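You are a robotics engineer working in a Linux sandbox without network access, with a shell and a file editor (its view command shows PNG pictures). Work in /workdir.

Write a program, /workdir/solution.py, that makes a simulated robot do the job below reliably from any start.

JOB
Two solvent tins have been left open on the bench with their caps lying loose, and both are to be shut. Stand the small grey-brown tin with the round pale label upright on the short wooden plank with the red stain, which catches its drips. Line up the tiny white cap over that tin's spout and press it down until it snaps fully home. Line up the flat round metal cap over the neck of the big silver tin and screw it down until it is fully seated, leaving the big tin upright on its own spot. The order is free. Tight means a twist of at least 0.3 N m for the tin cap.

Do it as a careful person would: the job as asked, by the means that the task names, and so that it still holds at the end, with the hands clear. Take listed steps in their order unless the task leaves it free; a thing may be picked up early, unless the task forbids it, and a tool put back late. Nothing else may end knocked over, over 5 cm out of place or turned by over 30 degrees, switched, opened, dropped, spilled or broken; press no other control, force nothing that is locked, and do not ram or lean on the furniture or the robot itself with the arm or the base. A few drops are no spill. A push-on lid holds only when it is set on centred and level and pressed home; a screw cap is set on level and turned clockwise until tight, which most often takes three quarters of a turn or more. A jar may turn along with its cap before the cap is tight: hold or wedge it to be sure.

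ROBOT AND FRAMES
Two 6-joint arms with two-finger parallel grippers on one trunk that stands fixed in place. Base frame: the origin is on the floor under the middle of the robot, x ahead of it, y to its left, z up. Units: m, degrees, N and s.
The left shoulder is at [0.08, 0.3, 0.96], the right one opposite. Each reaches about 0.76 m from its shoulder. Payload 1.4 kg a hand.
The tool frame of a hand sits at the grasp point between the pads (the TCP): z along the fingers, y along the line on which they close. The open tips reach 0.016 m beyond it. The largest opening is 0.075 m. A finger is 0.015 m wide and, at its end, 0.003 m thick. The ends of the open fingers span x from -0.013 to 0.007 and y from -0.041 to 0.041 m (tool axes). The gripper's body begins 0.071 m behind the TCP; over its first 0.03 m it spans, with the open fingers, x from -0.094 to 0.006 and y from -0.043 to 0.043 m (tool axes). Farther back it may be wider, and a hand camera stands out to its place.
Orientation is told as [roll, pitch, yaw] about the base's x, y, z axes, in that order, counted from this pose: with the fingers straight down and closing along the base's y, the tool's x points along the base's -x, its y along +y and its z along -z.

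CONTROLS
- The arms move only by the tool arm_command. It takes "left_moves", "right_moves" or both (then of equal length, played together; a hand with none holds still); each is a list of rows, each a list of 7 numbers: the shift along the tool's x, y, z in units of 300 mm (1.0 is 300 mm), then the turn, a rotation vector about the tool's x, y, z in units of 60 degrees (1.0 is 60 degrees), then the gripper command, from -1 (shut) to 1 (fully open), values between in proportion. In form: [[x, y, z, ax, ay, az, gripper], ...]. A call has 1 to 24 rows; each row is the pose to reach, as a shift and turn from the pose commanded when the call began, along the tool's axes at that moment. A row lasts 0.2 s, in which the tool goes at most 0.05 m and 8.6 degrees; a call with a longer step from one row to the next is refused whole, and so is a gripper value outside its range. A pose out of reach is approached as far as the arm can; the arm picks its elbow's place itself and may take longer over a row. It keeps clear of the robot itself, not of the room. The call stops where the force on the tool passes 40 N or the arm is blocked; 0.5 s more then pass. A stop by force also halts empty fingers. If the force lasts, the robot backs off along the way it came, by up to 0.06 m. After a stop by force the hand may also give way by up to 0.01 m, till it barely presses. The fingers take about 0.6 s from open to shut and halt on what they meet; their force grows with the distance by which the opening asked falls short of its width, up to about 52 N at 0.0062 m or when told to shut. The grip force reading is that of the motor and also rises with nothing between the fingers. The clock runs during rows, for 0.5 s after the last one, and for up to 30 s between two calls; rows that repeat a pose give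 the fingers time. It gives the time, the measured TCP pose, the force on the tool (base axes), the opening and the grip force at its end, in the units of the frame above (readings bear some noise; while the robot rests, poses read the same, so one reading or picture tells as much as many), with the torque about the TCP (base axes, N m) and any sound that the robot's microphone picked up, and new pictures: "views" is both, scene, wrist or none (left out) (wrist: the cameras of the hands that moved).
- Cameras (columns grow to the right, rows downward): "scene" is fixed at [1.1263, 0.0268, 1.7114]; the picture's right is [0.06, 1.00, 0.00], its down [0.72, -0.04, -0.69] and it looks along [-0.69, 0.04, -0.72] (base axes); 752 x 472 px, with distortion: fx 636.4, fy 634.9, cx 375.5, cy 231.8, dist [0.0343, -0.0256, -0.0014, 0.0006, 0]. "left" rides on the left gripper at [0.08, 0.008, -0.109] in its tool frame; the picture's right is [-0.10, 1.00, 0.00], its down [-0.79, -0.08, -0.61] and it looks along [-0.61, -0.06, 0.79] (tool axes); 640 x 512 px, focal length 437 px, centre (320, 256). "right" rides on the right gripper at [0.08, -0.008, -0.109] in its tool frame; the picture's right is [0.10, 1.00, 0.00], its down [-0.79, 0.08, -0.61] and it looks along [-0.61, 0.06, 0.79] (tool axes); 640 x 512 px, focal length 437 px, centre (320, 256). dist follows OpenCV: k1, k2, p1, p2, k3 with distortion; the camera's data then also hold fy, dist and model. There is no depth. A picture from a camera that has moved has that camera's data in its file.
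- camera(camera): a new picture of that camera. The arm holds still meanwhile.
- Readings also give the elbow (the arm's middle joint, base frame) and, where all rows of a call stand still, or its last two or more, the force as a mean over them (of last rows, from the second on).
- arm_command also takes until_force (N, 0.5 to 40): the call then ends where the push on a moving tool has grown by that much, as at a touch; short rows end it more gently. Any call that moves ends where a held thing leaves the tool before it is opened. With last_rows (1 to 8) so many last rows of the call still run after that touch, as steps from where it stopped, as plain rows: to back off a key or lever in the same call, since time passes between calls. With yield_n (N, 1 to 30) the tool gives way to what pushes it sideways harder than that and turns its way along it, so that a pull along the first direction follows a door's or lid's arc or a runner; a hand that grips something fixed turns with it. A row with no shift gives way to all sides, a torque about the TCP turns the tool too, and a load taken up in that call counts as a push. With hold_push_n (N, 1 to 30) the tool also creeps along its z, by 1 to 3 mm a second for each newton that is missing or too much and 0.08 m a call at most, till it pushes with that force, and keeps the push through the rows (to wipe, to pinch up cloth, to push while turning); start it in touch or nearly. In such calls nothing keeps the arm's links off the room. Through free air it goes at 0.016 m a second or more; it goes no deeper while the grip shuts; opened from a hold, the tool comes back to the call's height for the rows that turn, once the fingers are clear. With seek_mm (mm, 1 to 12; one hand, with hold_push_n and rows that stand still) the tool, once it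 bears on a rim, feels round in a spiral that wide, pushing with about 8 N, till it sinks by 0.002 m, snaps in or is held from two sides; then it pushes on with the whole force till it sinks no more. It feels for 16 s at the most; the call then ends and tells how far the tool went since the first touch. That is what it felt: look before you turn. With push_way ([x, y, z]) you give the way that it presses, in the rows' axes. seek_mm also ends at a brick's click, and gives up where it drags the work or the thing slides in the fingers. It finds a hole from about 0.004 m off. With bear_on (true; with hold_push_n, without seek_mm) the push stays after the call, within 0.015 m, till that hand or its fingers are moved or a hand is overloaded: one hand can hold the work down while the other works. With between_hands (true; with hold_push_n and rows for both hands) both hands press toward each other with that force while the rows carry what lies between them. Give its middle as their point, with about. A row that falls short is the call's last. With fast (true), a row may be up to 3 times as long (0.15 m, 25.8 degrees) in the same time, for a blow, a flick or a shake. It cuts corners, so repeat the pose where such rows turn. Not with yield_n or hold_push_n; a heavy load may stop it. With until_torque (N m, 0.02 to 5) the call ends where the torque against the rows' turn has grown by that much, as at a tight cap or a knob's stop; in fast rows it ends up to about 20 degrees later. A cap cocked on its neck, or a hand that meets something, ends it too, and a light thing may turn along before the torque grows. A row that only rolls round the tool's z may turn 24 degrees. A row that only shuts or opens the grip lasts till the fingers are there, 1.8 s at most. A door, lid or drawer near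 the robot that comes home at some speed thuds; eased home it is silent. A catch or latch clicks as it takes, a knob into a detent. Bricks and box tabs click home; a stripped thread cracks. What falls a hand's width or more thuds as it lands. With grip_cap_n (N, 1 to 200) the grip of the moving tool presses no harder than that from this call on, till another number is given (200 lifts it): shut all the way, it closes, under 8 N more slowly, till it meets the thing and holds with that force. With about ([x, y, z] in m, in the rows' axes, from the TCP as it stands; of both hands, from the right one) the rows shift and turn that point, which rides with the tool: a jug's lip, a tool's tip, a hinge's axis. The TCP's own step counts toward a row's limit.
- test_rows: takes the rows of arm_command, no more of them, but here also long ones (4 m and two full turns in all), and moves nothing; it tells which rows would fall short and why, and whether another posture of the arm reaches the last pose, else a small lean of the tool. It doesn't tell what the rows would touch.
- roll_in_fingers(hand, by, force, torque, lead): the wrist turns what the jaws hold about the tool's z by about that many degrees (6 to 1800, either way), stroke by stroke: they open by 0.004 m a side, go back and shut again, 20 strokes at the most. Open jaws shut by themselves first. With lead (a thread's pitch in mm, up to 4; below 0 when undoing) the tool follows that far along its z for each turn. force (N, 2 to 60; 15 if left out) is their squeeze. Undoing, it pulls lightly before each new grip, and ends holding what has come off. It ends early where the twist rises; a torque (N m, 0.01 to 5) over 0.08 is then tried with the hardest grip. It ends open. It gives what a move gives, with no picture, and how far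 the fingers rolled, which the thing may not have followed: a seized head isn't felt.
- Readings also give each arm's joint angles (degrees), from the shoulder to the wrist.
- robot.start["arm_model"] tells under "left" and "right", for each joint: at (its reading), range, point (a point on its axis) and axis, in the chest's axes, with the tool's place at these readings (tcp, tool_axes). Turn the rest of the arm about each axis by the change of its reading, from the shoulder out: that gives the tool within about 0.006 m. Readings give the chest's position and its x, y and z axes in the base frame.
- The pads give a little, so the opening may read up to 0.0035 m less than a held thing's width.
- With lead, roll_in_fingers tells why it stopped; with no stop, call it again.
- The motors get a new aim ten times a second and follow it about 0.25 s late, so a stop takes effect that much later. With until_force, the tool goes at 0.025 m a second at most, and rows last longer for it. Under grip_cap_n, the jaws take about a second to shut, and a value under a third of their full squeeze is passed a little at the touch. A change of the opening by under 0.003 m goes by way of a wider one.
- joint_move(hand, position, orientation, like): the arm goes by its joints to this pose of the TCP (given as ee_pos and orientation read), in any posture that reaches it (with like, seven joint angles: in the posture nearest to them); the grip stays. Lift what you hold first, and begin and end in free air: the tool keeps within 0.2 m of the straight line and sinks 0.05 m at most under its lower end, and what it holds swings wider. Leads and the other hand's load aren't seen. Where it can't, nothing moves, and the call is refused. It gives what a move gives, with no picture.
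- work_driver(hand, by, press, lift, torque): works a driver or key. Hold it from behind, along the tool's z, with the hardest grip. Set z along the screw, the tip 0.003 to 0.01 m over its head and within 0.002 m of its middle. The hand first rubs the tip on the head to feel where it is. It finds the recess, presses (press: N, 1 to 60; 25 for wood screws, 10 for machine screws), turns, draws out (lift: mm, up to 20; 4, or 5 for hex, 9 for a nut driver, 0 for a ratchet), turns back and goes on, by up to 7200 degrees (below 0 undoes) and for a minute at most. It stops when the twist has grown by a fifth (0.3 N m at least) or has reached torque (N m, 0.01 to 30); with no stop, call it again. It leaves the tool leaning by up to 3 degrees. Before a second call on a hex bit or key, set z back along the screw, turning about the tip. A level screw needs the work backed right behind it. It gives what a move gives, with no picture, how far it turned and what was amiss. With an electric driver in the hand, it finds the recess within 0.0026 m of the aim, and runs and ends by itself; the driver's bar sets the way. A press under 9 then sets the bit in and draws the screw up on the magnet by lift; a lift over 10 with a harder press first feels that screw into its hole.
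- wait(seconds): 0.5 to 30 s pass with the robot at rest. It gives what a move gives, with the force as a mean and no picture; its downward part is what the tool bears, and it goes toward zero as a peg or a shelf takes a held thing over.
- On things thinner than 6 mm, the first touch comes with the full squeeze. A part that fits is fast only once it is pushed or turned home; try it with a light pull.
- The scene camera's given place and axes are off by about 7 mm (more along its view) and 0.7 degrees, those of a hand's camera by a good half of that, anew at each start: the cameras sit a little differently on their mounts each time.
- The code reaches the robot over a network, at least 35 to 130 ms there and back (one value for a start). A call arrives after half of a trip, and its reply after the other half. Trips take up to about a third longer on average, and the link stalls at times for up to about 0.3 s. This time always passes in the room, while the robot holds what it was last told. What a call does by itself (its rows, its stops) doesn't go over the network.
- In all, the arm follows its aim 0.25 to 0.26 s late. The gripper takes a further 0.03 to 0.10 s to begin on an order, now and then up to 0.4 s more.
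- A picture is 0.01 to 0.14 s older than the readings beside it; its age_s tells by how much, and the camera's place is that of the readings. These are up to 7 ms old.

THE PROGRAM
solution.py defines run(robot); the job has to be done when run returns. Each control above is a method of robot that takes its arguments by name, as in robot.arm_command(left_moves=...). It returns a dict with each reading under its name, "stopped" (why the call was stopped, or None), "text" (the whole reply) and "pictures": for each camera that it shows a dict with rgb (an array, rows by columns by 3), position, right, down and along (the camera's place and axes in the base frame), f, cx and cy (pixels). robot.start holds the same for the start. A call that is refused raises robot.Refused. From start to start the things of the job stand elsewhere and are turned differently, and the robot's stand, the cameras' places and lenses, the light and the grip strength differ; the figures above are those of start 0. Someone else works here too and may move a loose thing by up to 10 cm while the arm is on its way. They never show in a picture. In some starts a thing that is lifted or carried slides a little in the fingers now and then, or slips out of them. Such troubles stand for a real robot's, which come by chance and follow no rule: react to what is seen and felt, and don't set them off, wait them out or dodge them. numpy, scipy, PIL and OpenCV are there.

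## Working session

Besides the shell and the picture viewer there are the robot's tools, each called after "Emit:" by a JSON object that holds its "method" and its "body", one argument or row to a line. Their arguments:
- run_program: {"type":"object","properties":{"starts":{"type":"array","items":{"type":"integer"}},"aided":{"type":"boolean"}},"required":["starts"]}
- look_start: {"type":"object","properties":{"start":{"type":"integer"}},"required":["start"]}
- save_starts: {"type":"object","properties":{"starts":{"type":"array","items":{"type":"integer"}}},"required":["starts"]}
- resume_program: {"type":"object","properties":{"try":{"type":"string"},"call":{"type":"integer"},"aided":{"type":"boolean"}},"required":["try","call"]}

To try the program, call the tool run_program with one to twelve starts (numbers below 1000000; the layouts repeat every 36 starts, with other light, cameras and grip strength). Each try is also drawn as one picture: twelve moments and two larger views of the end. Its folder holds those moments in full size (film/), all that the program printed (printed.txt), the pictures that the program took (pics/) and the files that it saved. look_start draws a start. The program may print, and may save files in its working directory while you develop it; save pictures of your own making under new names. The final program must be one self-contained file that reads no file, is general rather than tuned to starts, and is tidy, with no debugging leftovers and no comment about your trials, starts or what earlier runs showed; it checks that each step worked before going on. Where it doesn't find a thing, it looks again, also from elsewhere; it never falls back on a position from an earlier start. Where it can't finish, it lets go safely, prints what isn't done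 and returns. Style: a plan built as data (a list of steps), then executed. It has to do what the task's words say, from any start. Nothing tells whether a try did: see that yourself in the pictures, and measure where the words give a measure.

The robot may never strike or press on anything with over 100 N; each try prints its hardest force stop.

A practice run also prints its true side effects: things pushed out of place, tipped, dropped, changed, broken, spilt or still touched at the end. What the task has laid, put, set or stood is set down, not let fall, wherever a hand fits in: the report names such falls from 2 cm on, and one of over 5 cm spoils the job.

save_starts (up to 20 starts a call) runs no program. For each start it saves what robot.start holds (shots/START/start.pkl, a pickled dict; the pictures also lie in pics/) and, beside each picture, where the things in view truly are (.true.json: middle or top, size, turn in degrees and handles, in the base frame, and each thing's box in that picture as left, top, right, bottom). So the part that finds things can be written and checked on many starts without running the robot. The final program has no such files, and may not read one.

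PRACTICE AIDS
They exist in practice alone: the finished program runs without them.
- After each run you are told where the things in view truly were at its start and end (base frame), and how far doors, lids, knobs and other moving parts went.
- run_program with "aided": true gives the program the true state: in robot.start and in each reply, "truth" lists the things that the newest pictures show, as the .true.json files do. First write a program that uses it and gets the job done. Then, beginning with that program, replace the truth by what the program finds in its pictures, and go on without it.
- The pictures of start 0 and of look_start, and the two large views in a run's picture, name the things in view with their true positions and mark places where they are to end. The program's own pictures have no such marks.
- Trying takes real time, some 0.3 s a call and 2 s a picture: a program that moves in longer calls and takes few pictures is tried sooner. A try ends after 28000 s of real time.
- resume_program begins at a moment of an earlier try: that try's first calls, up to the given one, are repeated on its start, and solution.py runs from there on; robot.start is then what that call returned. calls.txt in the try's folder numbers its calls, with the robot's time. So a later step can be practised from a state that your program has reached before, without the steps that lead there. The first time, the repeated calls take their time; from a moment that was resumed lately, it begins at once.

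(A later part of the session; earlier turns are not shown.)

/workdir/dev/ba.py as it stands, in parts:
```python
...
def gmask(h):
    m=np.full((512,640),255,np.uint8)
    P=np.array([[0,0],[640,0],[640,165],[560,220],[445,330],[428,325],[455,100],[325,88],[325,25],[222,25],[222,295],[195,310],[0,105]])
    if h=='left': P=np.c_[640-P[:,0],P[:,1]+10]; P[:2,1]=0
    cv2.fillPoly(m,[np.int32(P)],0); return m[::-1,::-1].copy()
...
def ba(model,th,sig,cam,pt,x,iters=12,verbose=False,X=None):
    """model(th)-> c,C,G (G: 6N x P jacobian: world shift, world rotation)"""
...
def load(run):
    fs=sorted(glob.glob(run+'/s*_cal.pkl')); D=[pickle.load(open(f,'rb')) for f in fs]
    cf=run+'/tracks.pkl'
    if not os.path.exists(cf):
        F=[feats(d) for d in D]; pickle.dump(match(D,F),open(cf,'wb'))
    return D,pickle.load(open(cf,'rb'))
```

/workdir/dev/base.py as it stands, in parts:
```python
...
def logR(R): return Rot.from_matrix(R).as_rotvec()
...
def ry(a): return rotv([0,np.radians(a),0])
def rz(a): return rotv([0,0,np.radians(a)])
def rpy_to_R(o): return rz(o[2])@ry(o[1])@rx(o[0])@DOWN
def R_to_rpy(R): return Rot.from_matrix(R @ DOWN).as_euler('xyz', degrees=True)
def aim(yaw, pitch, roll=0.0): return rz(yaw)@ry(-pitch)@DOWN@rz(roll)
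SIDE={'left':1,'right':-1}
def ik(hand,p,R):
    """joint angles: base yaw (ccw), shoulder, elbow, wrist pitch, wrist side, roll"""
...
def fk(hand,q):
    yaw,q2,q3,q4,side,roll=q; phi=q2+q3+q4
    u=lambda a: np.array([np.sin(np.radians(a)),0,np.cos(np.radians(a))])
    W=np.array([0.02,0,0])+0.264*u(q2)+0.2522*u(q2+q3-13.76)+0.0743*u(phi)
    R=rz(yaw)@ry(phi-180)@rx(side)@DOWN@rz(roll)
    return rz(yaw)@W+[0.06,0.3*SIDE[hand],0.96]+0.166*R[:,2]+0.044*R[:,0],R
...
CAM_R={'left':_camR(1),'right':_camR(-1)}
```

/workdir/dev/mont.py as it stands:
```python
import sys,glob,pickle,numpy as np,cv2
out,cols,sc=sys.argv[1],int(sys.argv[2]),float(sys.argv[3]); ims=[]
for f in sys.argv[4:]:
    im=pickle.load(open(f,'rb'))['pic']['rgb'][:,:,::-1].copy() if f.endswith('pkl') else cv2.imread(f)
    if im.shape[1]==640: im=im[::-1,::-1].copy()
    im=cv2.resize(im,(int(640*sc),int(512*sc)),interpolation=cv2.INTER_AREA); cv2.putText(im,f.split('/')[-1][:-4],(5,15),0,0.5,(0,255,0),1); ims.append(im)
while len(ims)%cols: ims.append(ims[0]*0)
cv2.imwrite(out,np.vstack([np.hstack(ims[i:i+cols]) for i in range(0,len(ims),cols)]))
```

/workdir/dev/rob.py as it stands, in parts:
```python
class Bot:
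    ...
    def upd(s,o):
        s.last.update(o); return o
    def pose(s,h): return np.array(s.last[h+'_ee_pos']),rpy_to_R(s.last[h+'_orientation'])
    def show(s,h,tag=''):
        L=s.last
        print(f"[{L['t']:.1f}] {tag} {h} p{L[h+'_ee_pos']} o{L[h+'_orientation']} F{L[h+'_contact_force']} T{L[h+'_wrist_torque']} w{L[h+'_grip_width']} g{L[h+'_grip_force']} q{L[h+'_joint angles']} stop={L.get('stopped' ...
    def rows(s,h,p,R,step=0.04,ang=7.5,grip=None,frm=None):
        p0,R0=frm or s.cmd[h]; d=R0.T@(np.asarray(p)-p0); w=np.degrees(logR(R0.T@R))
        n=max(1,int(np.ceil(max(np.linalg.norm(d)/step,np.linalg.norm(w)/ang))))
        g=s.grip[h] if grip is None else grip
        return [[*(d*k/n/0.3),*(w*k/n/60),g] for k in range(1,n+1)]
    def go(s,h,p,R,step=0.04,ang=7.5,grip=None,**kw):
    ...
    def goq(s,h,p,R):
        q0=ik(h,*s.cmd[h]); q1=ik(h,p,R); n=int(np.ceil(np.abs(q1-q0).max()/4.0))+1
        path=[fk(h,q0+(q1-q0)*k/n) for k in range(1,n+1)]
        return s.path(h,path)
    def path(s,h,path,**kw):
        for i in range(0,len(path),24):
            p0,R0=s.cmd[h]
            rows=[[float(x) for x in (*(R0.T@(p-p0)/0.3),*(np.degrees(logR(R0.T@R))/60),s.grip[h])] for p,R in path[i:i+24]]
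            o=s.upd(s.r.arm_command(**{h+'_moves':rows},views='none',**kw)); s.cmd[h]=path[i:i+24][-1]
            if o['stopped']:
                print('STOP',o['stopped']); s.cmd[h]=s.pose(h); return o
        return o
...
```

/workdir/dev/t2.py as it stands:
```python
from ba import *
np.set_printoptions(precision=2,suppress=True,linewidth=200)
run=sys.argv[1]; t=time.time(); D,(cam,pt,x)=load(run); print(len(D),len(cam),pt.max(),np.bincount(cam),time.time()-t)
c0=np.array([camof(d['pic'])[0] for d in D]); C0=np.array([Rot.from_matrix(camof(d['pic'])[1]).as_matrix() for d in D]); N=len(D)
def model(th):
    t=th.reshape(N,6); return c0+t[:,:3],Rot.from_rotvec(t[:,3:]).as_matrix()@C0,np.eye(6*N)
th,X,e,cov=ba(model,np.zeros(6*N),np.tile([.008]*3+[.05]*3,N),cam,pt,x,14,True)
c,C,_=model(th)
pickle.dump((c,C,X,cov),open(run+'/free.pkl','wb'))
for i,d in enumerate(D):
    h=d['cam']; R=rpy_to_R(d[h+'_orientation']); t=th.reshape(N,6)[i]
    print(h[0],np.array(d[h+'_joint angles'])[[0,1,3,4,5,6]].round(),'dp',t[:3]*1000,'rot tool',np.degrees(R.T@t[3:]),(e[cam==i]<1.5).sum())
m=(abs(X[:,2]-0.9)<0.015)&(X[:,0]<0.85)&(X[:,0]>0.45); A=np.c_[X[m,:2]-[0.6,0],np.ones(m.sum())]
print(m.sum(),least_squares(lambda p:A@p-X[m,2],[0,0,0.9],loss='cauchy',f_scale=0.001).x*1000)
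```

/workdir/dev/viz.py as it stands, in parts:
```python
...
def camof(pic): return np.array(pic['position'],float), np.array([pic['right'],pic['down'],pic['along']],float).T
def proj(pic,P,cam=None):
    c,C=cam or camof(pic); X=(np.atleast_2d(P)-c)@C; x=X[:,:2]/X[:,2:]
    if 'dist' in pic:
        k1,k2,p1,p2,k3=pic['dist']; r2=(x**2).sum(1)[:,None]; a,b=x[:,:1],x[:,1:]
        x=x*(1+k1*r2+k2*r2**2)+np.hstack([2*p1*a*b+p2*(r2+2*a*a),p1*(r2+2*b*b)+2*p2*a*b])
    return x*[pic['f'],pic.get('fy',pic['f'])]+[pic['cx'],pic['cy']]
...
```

```bash
cd /workdir && cat > dev/t3.py <<'E'
from ba import *
np.set_printoptions(precision=2,suppress=True,linewidth=200)
run=sys.argv[1]; D,(cam,pt,x)=load(run); c,C,X,cov=pickle.load(open(run+'/free.pkl','rb')); N=len(D)
Q=np.array([ik(d['cam'],np.array(d[d['cam']+'_ee_pos']),rpy_to_R(d[d['cam']+'_orientation'])) for d in D])
Qc=np.array([ik(d['cam'],*d['cmd'][d['cam']]) for d in D])
c0=np.array([camof(d['pic'])[0] for d in D]); C0=np.array([Rot.from_matrix(camof(d['pic'])[1]).as_matrix() for d in D])
def axes(h,q):
    yaw,q2,q3,q4,side,roll=q; phi=q2+q3+q4; u=lambda a: np.array([np.sin(np.radians(a)),0,np.cos(np.radians(a))])
    o=np.array([0.06,0.3*SIDE[h],0.96]); Z=rz(yaw); p2=np.array([0.02,0,0]); p3=p2+0.264*u(q2); p4=p3+0.2522*u(q2+q3-13.76); W=p4+0.0743*u(phi)
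    p,R=fk(h,q); P=np.array([o,o+Z@p2,o+Z@p3,o+Z@p4,o+Z@W,o+Z@W]); A=np.array([[0,0,1],Z[:,1],Z[:,1],Z[:,1],Z@ry(phi-180)[:,0],R[:,2]])
    return P,A,p,R
def feats_(i,names):
    h=D[i]['cam']; P,A,p,R=axes(h,Q[i]); J=np.vstack([np.cross(A,c0[i]-P).T,A.T]); cols=[]; sig=[]
    masses=[((P[1]+P[2])/2,1.5,1),((P[2]+P[3])/2,1.0,2),(P[4],0.8,3),(P[4]+R[:,2]*0.06,0.7,5)]
    tau=np.array([sum(A[j]@np.cross(m[0]-P[j],[0,0,-9.8*m[1]]) for m in masses if m[2]>=j) for j in range(6)])
    if 'off' in names: cols+=list(J.T*np.pi/180); sig+=[2]*6
    if 'mount' in names: cols+=[np.r_[R[:,k]*0.001,0,0,0] for k in range(3)]+[np.r_[0,0,0,R[:,k]*np.pi/180] for k in range(3)]; sig+=[3]*3+[0.4]*3
    if 'flex' in names: cols+=[J[:,k]*np.pi/180*tau[k] for k in (1,2,3,4)]; sig+=[1]*4
    if 'lash' in names: cols+=[J[:,k]*np.pi/180*np.tanh((Qc[i]-Q[i])[k]/0.1) for k in range(6)]; sig+=[.3]*6
    if 'gain' in names: cols+=[J[:,k]*np.pi/180*(Q[i,k]-[0,15,80,50,0,0][k])/57 for k in range(6)]; sig+=[1]*6
    if 'base' in names: cols+=[np.r_[np.eye(3)[k]*0.001,0,0,0] for k in range(3)]+[np.r_[np.cross(np.eye(3)[k],c0[i]-P[0]),np.eye(3)[k]]*np.pi/180 for k in range(2)]; sig+=[3]*3+[1]*2
    return np.array(cols).T,np.array(sig)
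for names in (['off','mount'],['off','mount','flex'],['off','mount','lash'],['off','mount','gain'],['off','mount','flex','lash'],['off','mount','flex','lash','gain','base']):
    sig=feats_(0,names)[1]; n=len(sig); G=np.zeros((N,6,2*n))
    for i in range(N): k=0 if D[i]['cam']=='left' else n; G[i,:,k:k+n]=feats_(i,names)[0]
    G=np.hstack([G.reshape(6*N,-1),np.eye(6*N)]); sg=np.r_[sig,sig,np.tile([.0007]*3+[.003]*3,N)]
    def model(th):
        t=(G@th).reshape(N,6); return c0+t[:,:3],Rot.from_rotvec(t[:,3:]).as_matrix()@C0,G
    y=np.c_[c-c0,Rot.from_matrix(C@C0.transpose(0,2,1)).as_rotvec()].ravel()
    th=sg**2*(G.T@np.linalg.solve((G*sg**2)@G.T,y))
    th,X2,e,cov=ba(model,th,sg,cam,pt,x,7,X=X.copy())
    r=th[2*n:].reshape(N,6); print(names,'med px',np.median(e).round(3),'res mm',r[:,:3].std(0)*1000,'deg',np.degrees(r[:,3:].std(0)))
    print('  L',th[:n]); print('  R',th[n:2*n])
    m=(abs(X2[:,2]-0.9)<0.015)&(X2[:,0]<0.85)&(X2[:,0]>0.45); A=np.c_[X2[m,:2]-[0.6,0],np.ones(m.sum())]
    print('  plane',least_squares(lambda p:A@p-X2[m,2],[0,0,0.9],loss='cauchy',f_scale=0.001).x*1000)
E
time python3 dev/t3.py runs/005_start0; python3 dev/t2.py runs/005_start26 | tail -1;  python3 dev/t3.py runs/005_start26
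```

```text
['off', 'mount'] med px 0.254 res mm [0.32 0.61 0.34] deg [0.1  0.1  0.18]
  L [-1.19 -0.02  0.11 -2.76 -0.65  0.4  -2.38  3.31 -1.73 -0.13  0.58 -0.12]
  R [-1.43 -0.12  0.21  1.03 -0.25  0.14 -2.02  0.85  2.62  0.26  0.07 -0.02]
  plane [  0.74  -3.6  897.81]
['off', 'mount', 'flex'] med px 0.255 res mm [0.33 0.6  0.25] deg [0.07 0.06 0.16]
  L [-1.11 -0.3   0.23 -2.84 -0.7   0.4  -2.24  3.3  -0.67 -0.14  0.46 -0.12  0.04  0.    0.23  1.8 ]
  R [-1.41 -0.32 -0.4   0.95 -0.25  0.13 -1.96  0.85  3.37  0.23  0.   -0.02  0.04  0.12  0.13  0.93]
  plane [ -1.9   -4.05 895.74]
['off', 'mount', 'lash'] med px 0.254 res mm [0.26 0.28 0.31] deg [0.08 0.08 0.08]
  L [-1.15  0.05  0.06 -2.66 -0.65  0.37 -2.64  3.36 -0.99 -0.13  0.53 -0.12 -0.17  0.01  0.01 -0.07 -0.11 -0.07]
  R [-1.36  0.14  0.05  1.01 -0.24  0.16 -2.09  0.79  2.73  0.26  0.09 -0.02 -0.16 -0.01  0.01 -0.03 -0.11 -0.05]
  plane [ -1.3   -3.42 896.85]
['off', 'mount', 'gain'] med px 0.254 res mm [0.3  0.58 0.26] deg [0.05 0.06 0.13]
  L [-1.23  0.27 -0.01 -2.52 -0.68  0.38 -2.52  3.17 -1.08 -0.16  0.38 -0.11 -0.51  0.07 -0.14 -0.25 -0.86 -0.15]
  R [-1.32  0.21  0.06  1.11 -0.2   0.19 -2.05  0.97  3.23  0.26 -0.01 -0.03 -0.26  0.12 -0.04 -0.21 -0.36 -0.03]
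  plane [ -3.35  -3.23 895.96]
['off', 'mount', 'flex', 'lash'] med px 0.254 res mm [0.25 0.25 0.22] deg [0.06 0.04 0.06]
  L [-1.08 -0.3   0.4  -2.84 -0.69  0.37 -2.48  3.38 -0.36 -0.15  0.48 -0.12  0.05 -0.03  0.24  1.25 -0.15 -0.02  0.02 -0.03 -0.07 -0.07]
  R [-1.33 -0.11 -0.66  0.94 -0.21  0.14 -2.07  0.75  3.31  0.24  0.03 -0.02  0.05  0.14  0.09  0.79 -0.16 -0.03 -0.01 -0.02 -0.08 -0.03]
  plane [ -3.08  -3.71 895.25]
['off', 'mount', 'flex', 'lash', 'gain', 'base'] med px 0.255 res mm [0.21 0.22 0.17] deg [0.04 0.04 0.04]
  L [-1.06 -0.14  0.06 -2.8  -0.75  0.31 -2.7   3.36 -0.62 -0.17  0.42 -0.12  0.04  0.    0.22  0.22 -0.14 -0.03  0.   -0.05 -0.05 -0.06 -0.28 -0.04 -0.04  0.02 -0.52 -0.05 -0.79  0.38 -0.09  0.14  0.07]
  R [-1.24 -0.1  -0.57  0.82 -0.13  0.2  -2.06  0.77  3.43  0.26  0.02 -0.02  0.06  0.14  0.13  0.11 -0.16 -0.04 -0.01 -0.02 -0.07 -0.02 -0.04 -0.12 -0.09  0.02 -0.26 -0.03  0.84 -0.28  0.06 -0.03 -0.14]
  plane [ -2.75  -2.82 895.42]
612 [-11.04  -6.6  891.89]
['off', 'mount'] med px 0.233 res mm [0.3  0.42 0.25] deg [0.09 0.1  0.16]
  L [-0.08  0.37  0.07 -0.86  0.65  2.63  0.24 -0.59 -0.22  0.16  0.19  0.13]
  R [ 0.55  0.22 -0.05 -1.45 -1.17  2.92 -5.42  0.65  5.54 -0.14  0.07  0.11]
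  plane [ -4.1   -1.04 895.46]
['off', 'mount', 'flex'] med px 0.233 res mm [0.26 0.4  0.24] deg [0.06 0.06 0.15]
  L [-0.01  0.14  0.2  -1.05  0.57  2.62  0.36 -0.63  0.84  0.13  0.1   0.13  0.05  0.    0.33  1.23]
  R [ 0.58  0.18 -0.5  -1.51 -1.16  2.92 -5.33  0.62  6.41 -0.16 -0.    0.11  0.02  0.09  0.15  0.95]
  plane [ -6.21  -1.53 893.49]
['off', 'mount', 'lash'] med px 0.233 res mm [0.3  0.37 0.23] deg [0.07 0.08 0.11]
  L [-0.13  0.44 -0.05 -0.7   0.65  2.6  -0.16 -0.64  0.35  0.16  0.14  0.13 -0.16 -0.01 -0.01 -0.05 -0.11 -0.06]
  R [ 0.57  0.29 -0.13 -1.38 -1.18  2.97 -5.61  0.68  5.56 -0.12  0.07  0.11 -0.08  0.01  0.04 -0.   -0.12 -0.04]
  plane [ -5.47  -0.96 895.26]
['off', 'mount', 'gain'] med px 0.233 res mm [0.28 0.42 0.23] deg [0.06 0.07 0.12]
  L [-0.07  0.53  0.01 -0.61  0.6   2.62  0.3  -0.74  0.55  0.13  0.1   0.13 -0.25  0.17 -0.12 -0.31 -0.48 -0.16]
  R [ 0.65  0.38 -0.19 -1.29 -1.06  2.96 -5.44  0.67  6.24 -0.09 -0.01  0.11 -0.17 -0.01 -0.01 -0.17 -0.38 -0.04]
  plane [ -6.75  -0.79 894.35]
['off', 'mount', 'flex', 'lash'] med px 0.233 res mm [0.25 0.35 0.22] deg [0.05 0.05 0.1 ]
  L [-0.08  0.19  0.05 -1.01  0.57  2.59 -0.02 -0.64  1.08  0.12  0.09  0.13  0.04  0.02  0.34  0.88 -0.15 -0.03 -0.03 -0.02 -0.07 -0.06]
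  R [ 0.59  0.25 -0.56 -1.46 -1.17  2.95 -5.52  0.66  6.2  -0.13  0.02  0.11  0.02  0.09  0.1   0.72 -0.08  0.    0.01 -0.01 -0.09 -0.04]
  plane [ -6.48  -1.54 893.69]
['off', 'mount', 'flex', 'lash', 'gain', 'base'] med px 0.235 res mm [0.22 0.35 0.22] deg [0.04 0.04 0.09]
  L [-0.07  0.33 -0.05 -0.83  0.58  2.6  -0.24 -0.69  0.98  0.12  0.06  0.13  0.02  0.02  0.29  0.19 -0.14 -0.03 -0.03 -0.02 -0.06 -0.05 -0.1   0.11 -0.03 -0.03 -0.32 -0.03  0.01 -0.46 -0.28  0.14  0.28]
  R [ 0.64  0.24 -0.58 -1.69 -1.16  2.91 -5.42  0.62  6.52 -0.12  0.02  0.11  0.02  0.14  0.13  0.2  -0.06 -0.    0.01 -0.01 -0.08 -0.03 -0.13 -0.04 -0.13 -0.   -0.25 -0.03  0.01  0.54  0.14  0.2   0.25]
  plane [-10.99   1.17 891.01]
real	0m10.356s
user	0m13.770s
sys	0m2.829s
```

```bash
cd /workdir
cat > dev/t4.py <<'E'
from ba import *
run=sys.argv[1]; D,_=load(run); c,C,X,cov=pickle.load(open(run+'/free.pkl','rb'))
T={t['name']:t for d in D for t in d['truth']}; rows=[]
for name,off,half in (('naphtha tin',[0,0,0.04],0.04),('thinner tin',[0,-0.015,0.075],0.055),('spout cap',[0,0,-0.004],0.018),('tin cap',[0,0,-0.004],0.028)):
    P=np.array(T[name]['centre'])+off; L=[]
    for i,d in enumerate(D):
        z=(P-c[i])@C[i][:,2]; u=proj(d['pic'],P,(c[i],C[i]))[0]; r=half/z*437
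        if z>0 and r<u[0]<640-r and r<u[1]<512-r and gmask(d['cam'])[int(u[1]-r*.7):int(u[1]+r*.7),int(u[0]-r*.7):int(u[0]+r*.7)].min()>0: L.append((z,i,u,r))
    L.sort(key=lambda l:l[0]); ims=[]
    for z,i,u,r in L[:5]:
        ims.append(cv2.resize(D[i]['pic']['rgb'][int(u[1]-r):int(u[1]+r),int(u[0]-r):int(u[0]+r),::-1][::-1,::-1],(340,340),interpolation=cv2.INTER_CUBIC))
    while len(ims)<5: ims.append(np.zeros((340,340,3),np.uint8))
    rows.append(np.hstack(ims))
cv2.imwrite('pics/a.png',np.vstack(rows))
E
python3 dev/t4.py runs/005_start26
```

```text
(no output)
```

View /workdir/pics/a.png

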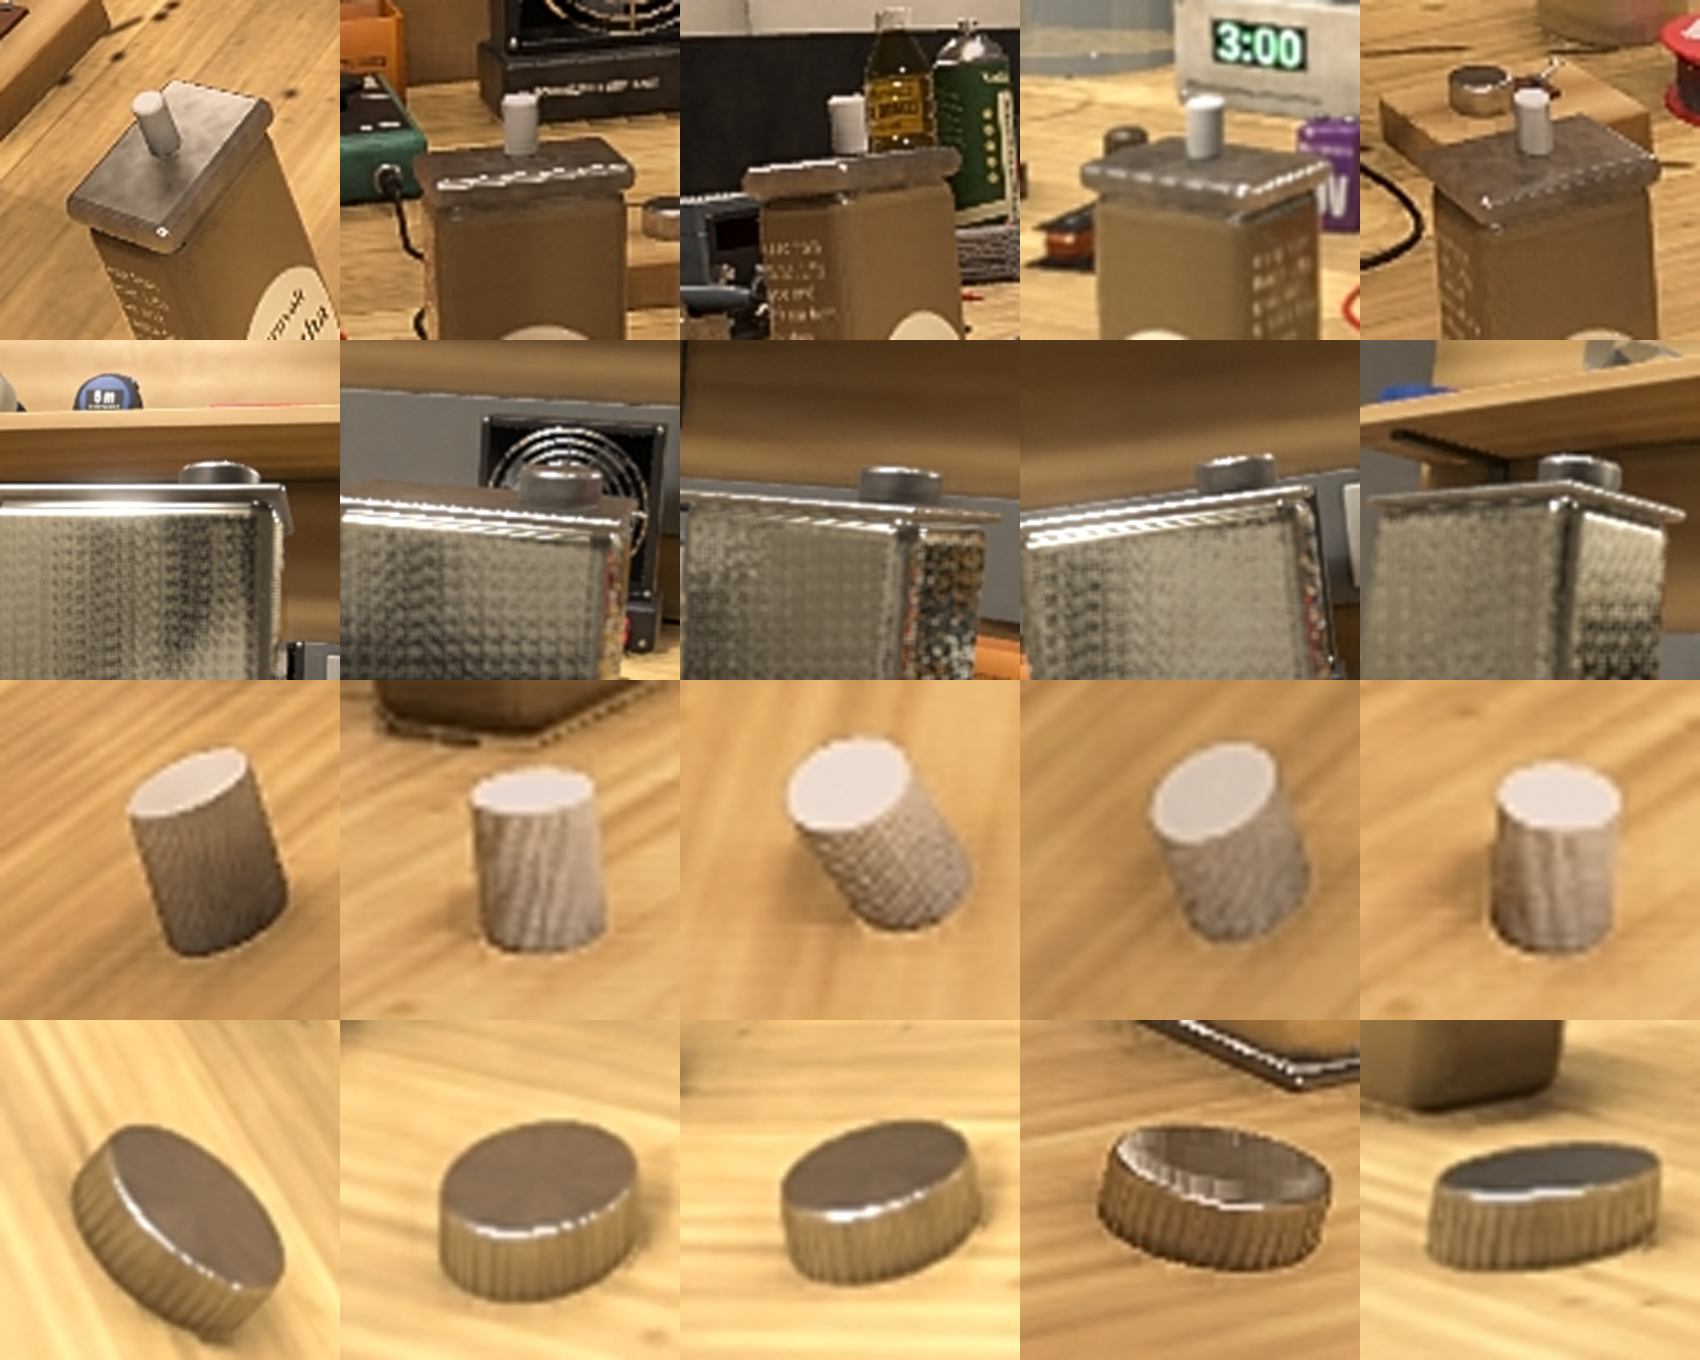

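```bash
cd /workdir && cat > dev/t5.py <<'E'
from ba import *
np.set_printoptions(precision=2,suppress=True,linewidth=200)
for run in ('runs/005_start0','runs/005_start26'):
  D,_=load(run)
  for h in SIDE:
    S=[d for d in D if d['cam']==h]
    Q=np.array([ik(h,np.array(d[h+'_ee_pos']),rpy_to_R(d[h+'_orientation'])) for d in S]); Qc=np.array([ik(h,*d['cmd'][h]) for d in S])
    QJ=np.array([np.array(d[h+'_joint angles'])[[0,1,3,4,5,6]]-[0,0,0,0,90,0] for d in S])*([-1,1,1,1,1,-1] if h=='left' else [1,1,1,1,-1,1])
    print(run,h,'ik-joint',(Q-QJ).mean(0),(Q-QJ).std(0))
    m=np.array([rpy_to_R(d[h+'_orientation']).T@(d['pic']['position']-d[h+'_ee_pos']) for d in S])*1000; print(' cam',m.mean(0),m.std(0))
    m=np.degrees([logR(CAM_R[h].T@rpy_to_R(d[h+'_orientation']).T@camof(d['pic'])[1]) for d in S]); print(' camrot',m.mean(0),m.std(0))
    dq=np.diff(Qc,axis=0); er=(Qc-Q)[1:]
    for j in range(6):
        print('  j',j+1,'+',er[dq[:,j]>2,j],'\n       -',er[dq[:,j]<-2,j])
E
python3 dev/t5.py
```

```text
runs/005_start0 left ik-joint [-0.   -0.01  0.01 -0.01  0.01  0.  ] [0.04 0.05 0.08 0.07 0.05 0.05]
 cam [  80.33    7.45 -109.35] [0.36 0.25 0.32]
 camrot [-0.07 -0.04 -0.19] [0.07 0.1  0.05]
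  j 1 + [0.57 0.33 0.25 0.33 0.37 0.12 0.45 0.26 0.33 0.44] 
       - [-0.17 -0.13 -0.13 -0.36 -0.13 -0.34  0.03 -0.35 -0.1   0.01 -0.2  -0.12]
  j 2 + [0.64 0.72 0.39 0.5  0.91 0.39 0.29 0.59 0.43 0.49] 
       - [-0.03 -0.17 -0.58 -0.45 -0.42 -0.48 -0.33 -0.48 -0.81 -0.47]
  j 3 + [ 0.18  0.04 -0.02  0.35  0.29  0.38  0.75  0.35  0.24  0.25  0.45  0.24] 
       - [-0.73 -0.04 -0.27 -1.02 -0.5  -0.59 -0.57 -0.16 -0.63]
  j 4 + [ 0.51  0.41  0.56  0.38  0.24 -0.04  0.39] 
       - [-0.25 -0.15 -0.45 -0.78 -0.41 -0.27 -0.63 -0.05 -0.05 -0.51 -0.14]
  j 5 + [ 0.05 -0.18  0.18  0.25  0.25  0.23  0.34  0.55  0.34 -0.01  0.23  0.18 -0.03] 
       - [-0.22 -0.16 -0.43 -0.13 -0.47 -0.28 -0.38 -0.72 -0.17]
  j 6 + [0.22 0.21 0.3  0.34 0.5  0.6  0.37 0.35 0.5  0.28] 
       - [-0.31 -0.39 -0.26 -0.3   0.01 -0.35 -0.49 -0.1  -0.24 -0.27 -0.2 ]
runs/005_start0 right ik-joint [ 0.    0.01  0.   -0.03 -0.01  0.  ] [0.04 0.05 0.04 0.05 0.06 0.05]
 cam [  80.61   -8.05 -109.26] [0.21 0.33 0.23]
 camrot [-0.03 -0.12  0.04] [0.06 0.05 0.04]
  j 1 + [0.42 0.18 0.29 0.26 0.3  0.21 0.33 0.13 0.15 0.07 0.19 0.08] 
       - [-0.35 -0.37 -0.2  -0.28 -0.18 -0.26 -0.18 -0.26 -0.35 -0.32]
  j 2 + [0.53 0.09 0.33 0.56 0.16 0.45 0.25 0.62 0.3 ] 
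       - [-0.46 -0.33 -0.35 -0.55 -0.33 -0.52 -0.55 -0.61 -0.41 -0.42]
  j 3 + [ 0.19  0.5   0.07 -0.08  0.23  0.73  0.33  0.57  0.09  0.09  0.14  0.29  0.08  0.33] 
       - [-0.04 -0.36 -0.4  -0.65 -0.72 -0.79 -0.69]
  j 4 + [-0.14  0.2   0.15  0.59  0.3   0.39  0.5   0.37] 
       - [-0.52 -0.64 -0.06 -0.16 -0.6  -0.34 -0.64  0.03 -0.4  -0.36 -0.03]
  j 5 + [0.55 0.46 0.59 0.62 0.36 0.51 0.21 0.4  0.45 0.63 0.55] 
       - [-0.64 -0.3  -0.37 -0.28 -0.54 -0.32 -0.44 -0.2  -0.29 -0.17 -0.15]
  j 6 + [0.23 0.22 0.24 0.39 0.32 0.33 0.34 0.38 0.35 0.35 0.18 0.33] 
       - [-0.33 -0.29 -0.25 -0.09 -0.52 -0.03 -0.21 -0.08 -0.35]
runs/005_start26 left ik-joint [ 0.02 -0.01 -0.01 -0.01 -0.   -0.01] [0.05 0.05 0.06 0.06 0.07 0.05]
 cam [  79.94    7.32 -108.99] [0.39 0.25 0.23]
 camrot [-0.09  0.03 -0.21] [0.07 0.05 0.04]
  j 1 + [-0.16  0.42  0.69  0.31  0.19  0.1   0.1   0.32  0.44] 
       - [-0.44 -0.32 -0.54  0.17 -0.38 -0.36 -0.12 -0.01 -1.03 -0.27 -0.11 -0.26 -0.43]
  j 2 + [0.45 0.47 0.05 0.67 0.02 0.48 0.07 0.45 0.36 0.34] 
       - [-0.07 -0.44 -0.66  0.06 -0.23 -0.3  -0.12  0.18 -0.01 -0.41]
  j 3 + [-0.01 -0.03  0.05  0.74  1.02  0.34  0.18  0.18  0.18  0.3 ] 
       - [-0.65 -0.49 -0.05 -0.83 -0.78 -0.29 -0.96 -0.33 -0.32 -0.47 -0.67]
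  j 4 + [0.66 0.43 0.33 0.19 0.15 0.54 0.2  0.12 0.35 0.33] 
       - [-0.24 -0.2  -0.14 -0.52 -0.17 -0.95 -0.52 -0.25 -0.52 -0.36]
  j 5 + [ 0.26  0.45 -0.11  0.47  0.39  0.21  0.43  0.05  1.41  0.33  0.19  0.27] 
       - [-0.31 -0.41 -1.   -0.21 -0.26 -0.4  -0.25 -0.4  -0.12]
  j 6 + [ 0.23  0.03  0.03  0.75  0.53  0.15  0.33  0.33 -0.04  0.63  0.34] 
       - [-0.41 -0.21 -0.28  0.01 -0.24 -0.5  -0.17 -0.18 -0.12 -0.03 -0.59]
runs/005_start26 right ik-joint [ 0.02 -0.01  0.   -0.02 -0.01  0.01] [0.04 0.05 0.06 0.07 0.05 0.06]
 cam [  80.63   -8.13 -108.87] [0.3  0.23 0.24]
 camrot [-0.03 -0.03  0.05] [0.04 0.07 0.05]
  j 1 + [ 0.01 -0.21 -0.02  0.22  0.61  0.59  0.9   0.31  0.14 -0.41  0.13  0.67] 
       - [ 0.16 -0.24 -0.26 -0.46 -0.35  0.28 -0.53 -0.13  0.18 -0.88]
  j 2 + [ 0.2  -0.17  0.19  0.21 -0.12  0.01  0.32  0.06  0.12] 
       - [-0.21 -0.5  -0.26 -0.64 -0.45 -0.04 -0.52 -0.85 -0.4  -0.06]
  j 3 + [ 0.27  0.5   0.24 -0.25  0.62  1.32  0.35  0.28  0.67  0.59  0.31  0.49] 
       - [-0.27 -0.05 -0.71 -0.72 -0.21 -0.66 -0.16  0.02 -0.7 ]
  j 4 + [0.25 0.33 0.53 1.96 0.63 1.04 0.17 0.41 0.75] 
       - [-0.6  -0.53 -0.36 -0.4  -0.26 -1.22 -0.64 -0.23 -0.49 -0.46 -0.46]
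  j 5 + [ 0.19  0.49  0.5   0.85  0.67 -0.22  0.99  0.48  0.89  0.35  0.9 ] 
       - [-0.41  0.07 -0.1  -0.35 -0.81 -0.86 -0.53 -0.45 -0.5  -0.64 -0.95]
  j 6 + [ 0.06  0.18  0.14  0.28  0.19  0.09  0.53  0.57  0.72  0.4  -0.08  0.59  0.66] 
       - [-0.2  -0.13 -1.83 -0.14  0.01 -0.83 -0.14 -0.5  -0.82]
```

```bash
cd /workdir && cat > dev/e3.py <<'E'
def run(robot):
    np.set_printoptions(precision=2,suppress=True,linewidth=200)
    b=Bot(robot); h='right'
    p,R=b.pose(h); b.go(h,p+[-0.02,0,0.12],R)
    p,R=np.array([0.6,-0.36,1.08]),aim(0,62)
    b.upd(robot.joint_move(hand=h,position=list(p),orientation=list(R_to_rpy(R)))); b.cmd[h]=(p,R); b.show(h,'jm')
    def rep(tag):
        q=ik(h,*b.pose(h)); qc=ik(h,*b.cmd[h]); print(f"{b.last['t']:.1f}",tag,'q',q-q0,'err',qc-q,'dp',(b.pose(h)[0]-p)*1000,'F',b.last[h+'_contact_force'],b.last[h+'_wrist_torque'],b.last['stopped'])
    q0=ik(h,p,R); rep('start')
    for k in range(3): b.upd(robot.wait(seconds=1.0)); rep('wait')
    q=q0.copy()
    for d in [0.2]*8+[-0.2]*10+[0.2]*7:
        q=q+d; b.path(h,[fk(h,q)]); rep(f'step {d}')
    for k in range(2): b.upd(robot.wait(seconds=2.0)); rep('wait')
    for d in [3,-3,-3,3]:
        q=q+d; b.goq(h,*fk(h,q)); rep(f'step {d}')
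        for k in range(2): b.upd(robot.wait(seconds=0.5)); rep('wait')
    p=np.array([0.56,-0.36,0.94]); R=aim(0,45); b.go(h,p,R); q0=ik(h,p,R); rep('low')
    b.go(h,p,R,grip=-1); b.upd(robot.wait(seconds=1.0))
    for z in np.r_[np.arange(0.93,0.87,-0.004),np.arange(0.878,0.93,0.008)]:
        b.go(h,np.array([0.56,-0.36,z]),R); rep(f'z {z:.3f}')
    print(b.last['text'])
E
cat dev/base.py dev/rob.py dev/e3.py > solution.py
```

```text
(no output)
```

Emit:
{"method": "run_program", "body": {
  "starts": [0],
  "aided": true
}}

```text
start 0: the program ran to its end; ended at 71 s after 70 calls; force stops 0; side effects: none; picture: runs/006_start0/film.png
truly, at the start (base frame, m): naphtha tin middle [0.62, 0.08, 0.962], turned -90.0 degrees; finish test plank middle [0.666, 0.246, 0.91], turned -102.0 degrees; thinner tin middle [0.64, -0.12, 0.993], turned -90.0 degrees; spout cap middle [0.57, 0.15, 0.908], turned -90.0 degrees; tin cap middle [0.58, -0.02, 0.906], turned -90.0 degrees; nine volt battery middle [0.81, 0.235, 0.924], turned -90.0 degrees; spare pickup middle [0.83, 0.3, 0.908], turned -82.0 degrees; grimy bridge cover middle [0.825, 0.4, 0.908], turned -78.0 degrees
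truly, at the end (base frame, m): naphtha tin middle [0.62, 0.08, 0.962], turned -90.0 degrees; finish test plank middle [0.666, 0.246, 0.91], turned -102.0 degrees; thinner tin middle [0.64, -0.12, 0.993], turned -90.0 degrees; spout cap middle [0.57, 0.15, 0.908], turned -90.0 degrees; iron cord middle [0.855, -0.329, 0.906]; tin cap middle [0.58, -0.02, 0.906], turned -90.0 degrees; solder spool middle [0.82, -0.13, 0.917], turned -150.0 degrees; blue pen middle [0.879, -0.61, 0.905], turned -91.0 degrees; nine volt battery middle [0.81, 0.235, 0.924], turned -90.0 degrees; wiring block middle [0.83, -0.035, 0.916], turned -90.0 degrees; brass wool pot middle [0.92, -0.14, 0.913], turned -90.0 degrees; spare pickup middle [0.83, 0.3, 0.908], turned -82.0 degrees; grimy bridge cover middle [0.825, 0.4, 0.908], turned -78.0 degrees; sheet of repair notes middle [0.893, -0.655, 0.903]
  3.62  2.04 -3.78 -0.38 -0.21] dp [  1.5   1.2 -23.4] F [-7.5, 1.0, 14.6] [-0.06, 0.07, 0.02] None
63.5 z 0.878 q [-0.01  0.72  5.91 -8.71  0.41  0.21] err [ 0.01  4.06  2.13 -4.12 -0.41 -0.21] dp [  1.5   1.1 -23.9] F [-9.7, 1.4, 15.7] [-0.07, 0.17, 0.0] None
64.3 z 0.874 q [-0.02  0.64  6.22 -9.14  0.44  0.23] err [ 0.02  4.54  2.23 -4.49 -0.44 -0.23] dp [  1.5   1.1 -24.2] F [-10.2, 2.4, 16.9] [-0.05, 0.18, -0.02] None
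65.1 z 0.870 q [-0.05  0.45  6.8  -9.92  0.51  0.24] err [ 0.05  5.14  2.05 -4.51 -0.51 -0.24] dp [  1.4   1.  -24.4] F [-10.2, 0.5, 17.8] [-0.02, 0.26, 0.04] None
66.0 z 0.878 q [-0.05  0.37  6.79 -9.85  0.43  0.31] err [ 0.05  4.41  1.25 -2.98 -0.43 -0.31] dp [  1.2   0.9 -23.9] F [-12.4, 0.9, 12.7] [-0.05, 0.04, -0.05] None
66.8 z 0.886 q [-0.03  0.33  6.66 -9.58  0.41  0.31] err [ 0.03  3.68  0.54 -1.63 -0.41 -0.31] dp [  1.    1.  -23.4] F [-12.8, 1.7, 8.9] [-0.06, -0.02, -0.04] None
67.6 z 0.894 q [-0.    0.4   6.2  -8.88  0.46  0.3 ] err [ 0.    2.88  0.09 -0.7  -0.46 -0.3 ] dp [  0.9   1.4 -22.7] F [-10.3, 2.0, 6.2] [-0.02, 0.07, 0.01] None
68.5 z 0.902 q [ 0.14  0.63  5.39 -7.79  0.48  0.28] err [-0.14  1.97 -0.05 -0.14 -0.48 -0.28] dp [  1.2   2.7 -22. ] F [-4.2, 0.3, 3.3] [0.04, 0.13, 0.03] None
69.3 z 0.910 q [-0.02  0.62  4.86 -6.57  0.28  0.23] err [ 0.02  1.34 -0.54  0.28 -0.28 -0.23] dp [ -0.6   0.9 -21.5] F [-6.2, 1.8, -0.7] [0.04, -0.14, 0.0] None
70.2 z 0.918 q [ 0.04  0.65  3.75 -4.78  0.27  0.21] err [-0.04  0.72 -0.51  0.16 -0.27 -0.21] dp [ -1.3   1.5 -18.8] F [-4.6, 1.0, -2.3] [0.05, -0.08, 0.01] None
71.0 z 0.926 q [ 0.07  0.62  2.6  -3.2   0.31  0.18] err [-0.07  0.21 -0.49  0.25 -0.31 -0.18] dp [ -1.2   1.8 -14.8] F [-2.5, 0.3, -1.3] [0.06, -0.04, 0.03] None
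t: 71.0
left_ee_pos: [0.3952, 0.3, 0.889]
left_orientation: [-0.3, 0.4, -0.2]
left_contact_force: [-0.6, -0.1, 0.2]
left_wrist_torque: [-0.01, 0.0, 0.0]
left_grip_width: 0.075
left_grip_force: 0.0
left_joint angles: [-0.1, 26.4, 0.0, 92.8, 61.1, 89.7, -0.3]
left_elbow: [0.2008, 0.3001, 1.1958]
right_ee_pos: [0.5588, -0.3582, 0.9252]
right_orientation: [0.5, -45.0, -0.2]
right_contact_force: [-2.5, 0.3, -1.3]
right_wrist_torque: [0.06, -0.04, 0.03]
right_grip_width: 0.0
right_grip_force: 36.0
right_joint angles: [-8.2, 23.2, 0.0, 98.2, 13.9, 83.9, -5.7]
right_elbow: [0.1826, -0.3187, 1.2027]
right joints allow a turn about the tool's z of: [120.0, -110.0]
chest position: [-0.0001, -0.0, 0.9601]
chest axes: [[1.0, 0.0, 0.0], [0.0, 1.0, 0.0], [0.0, 0.0, 1.0]]
```

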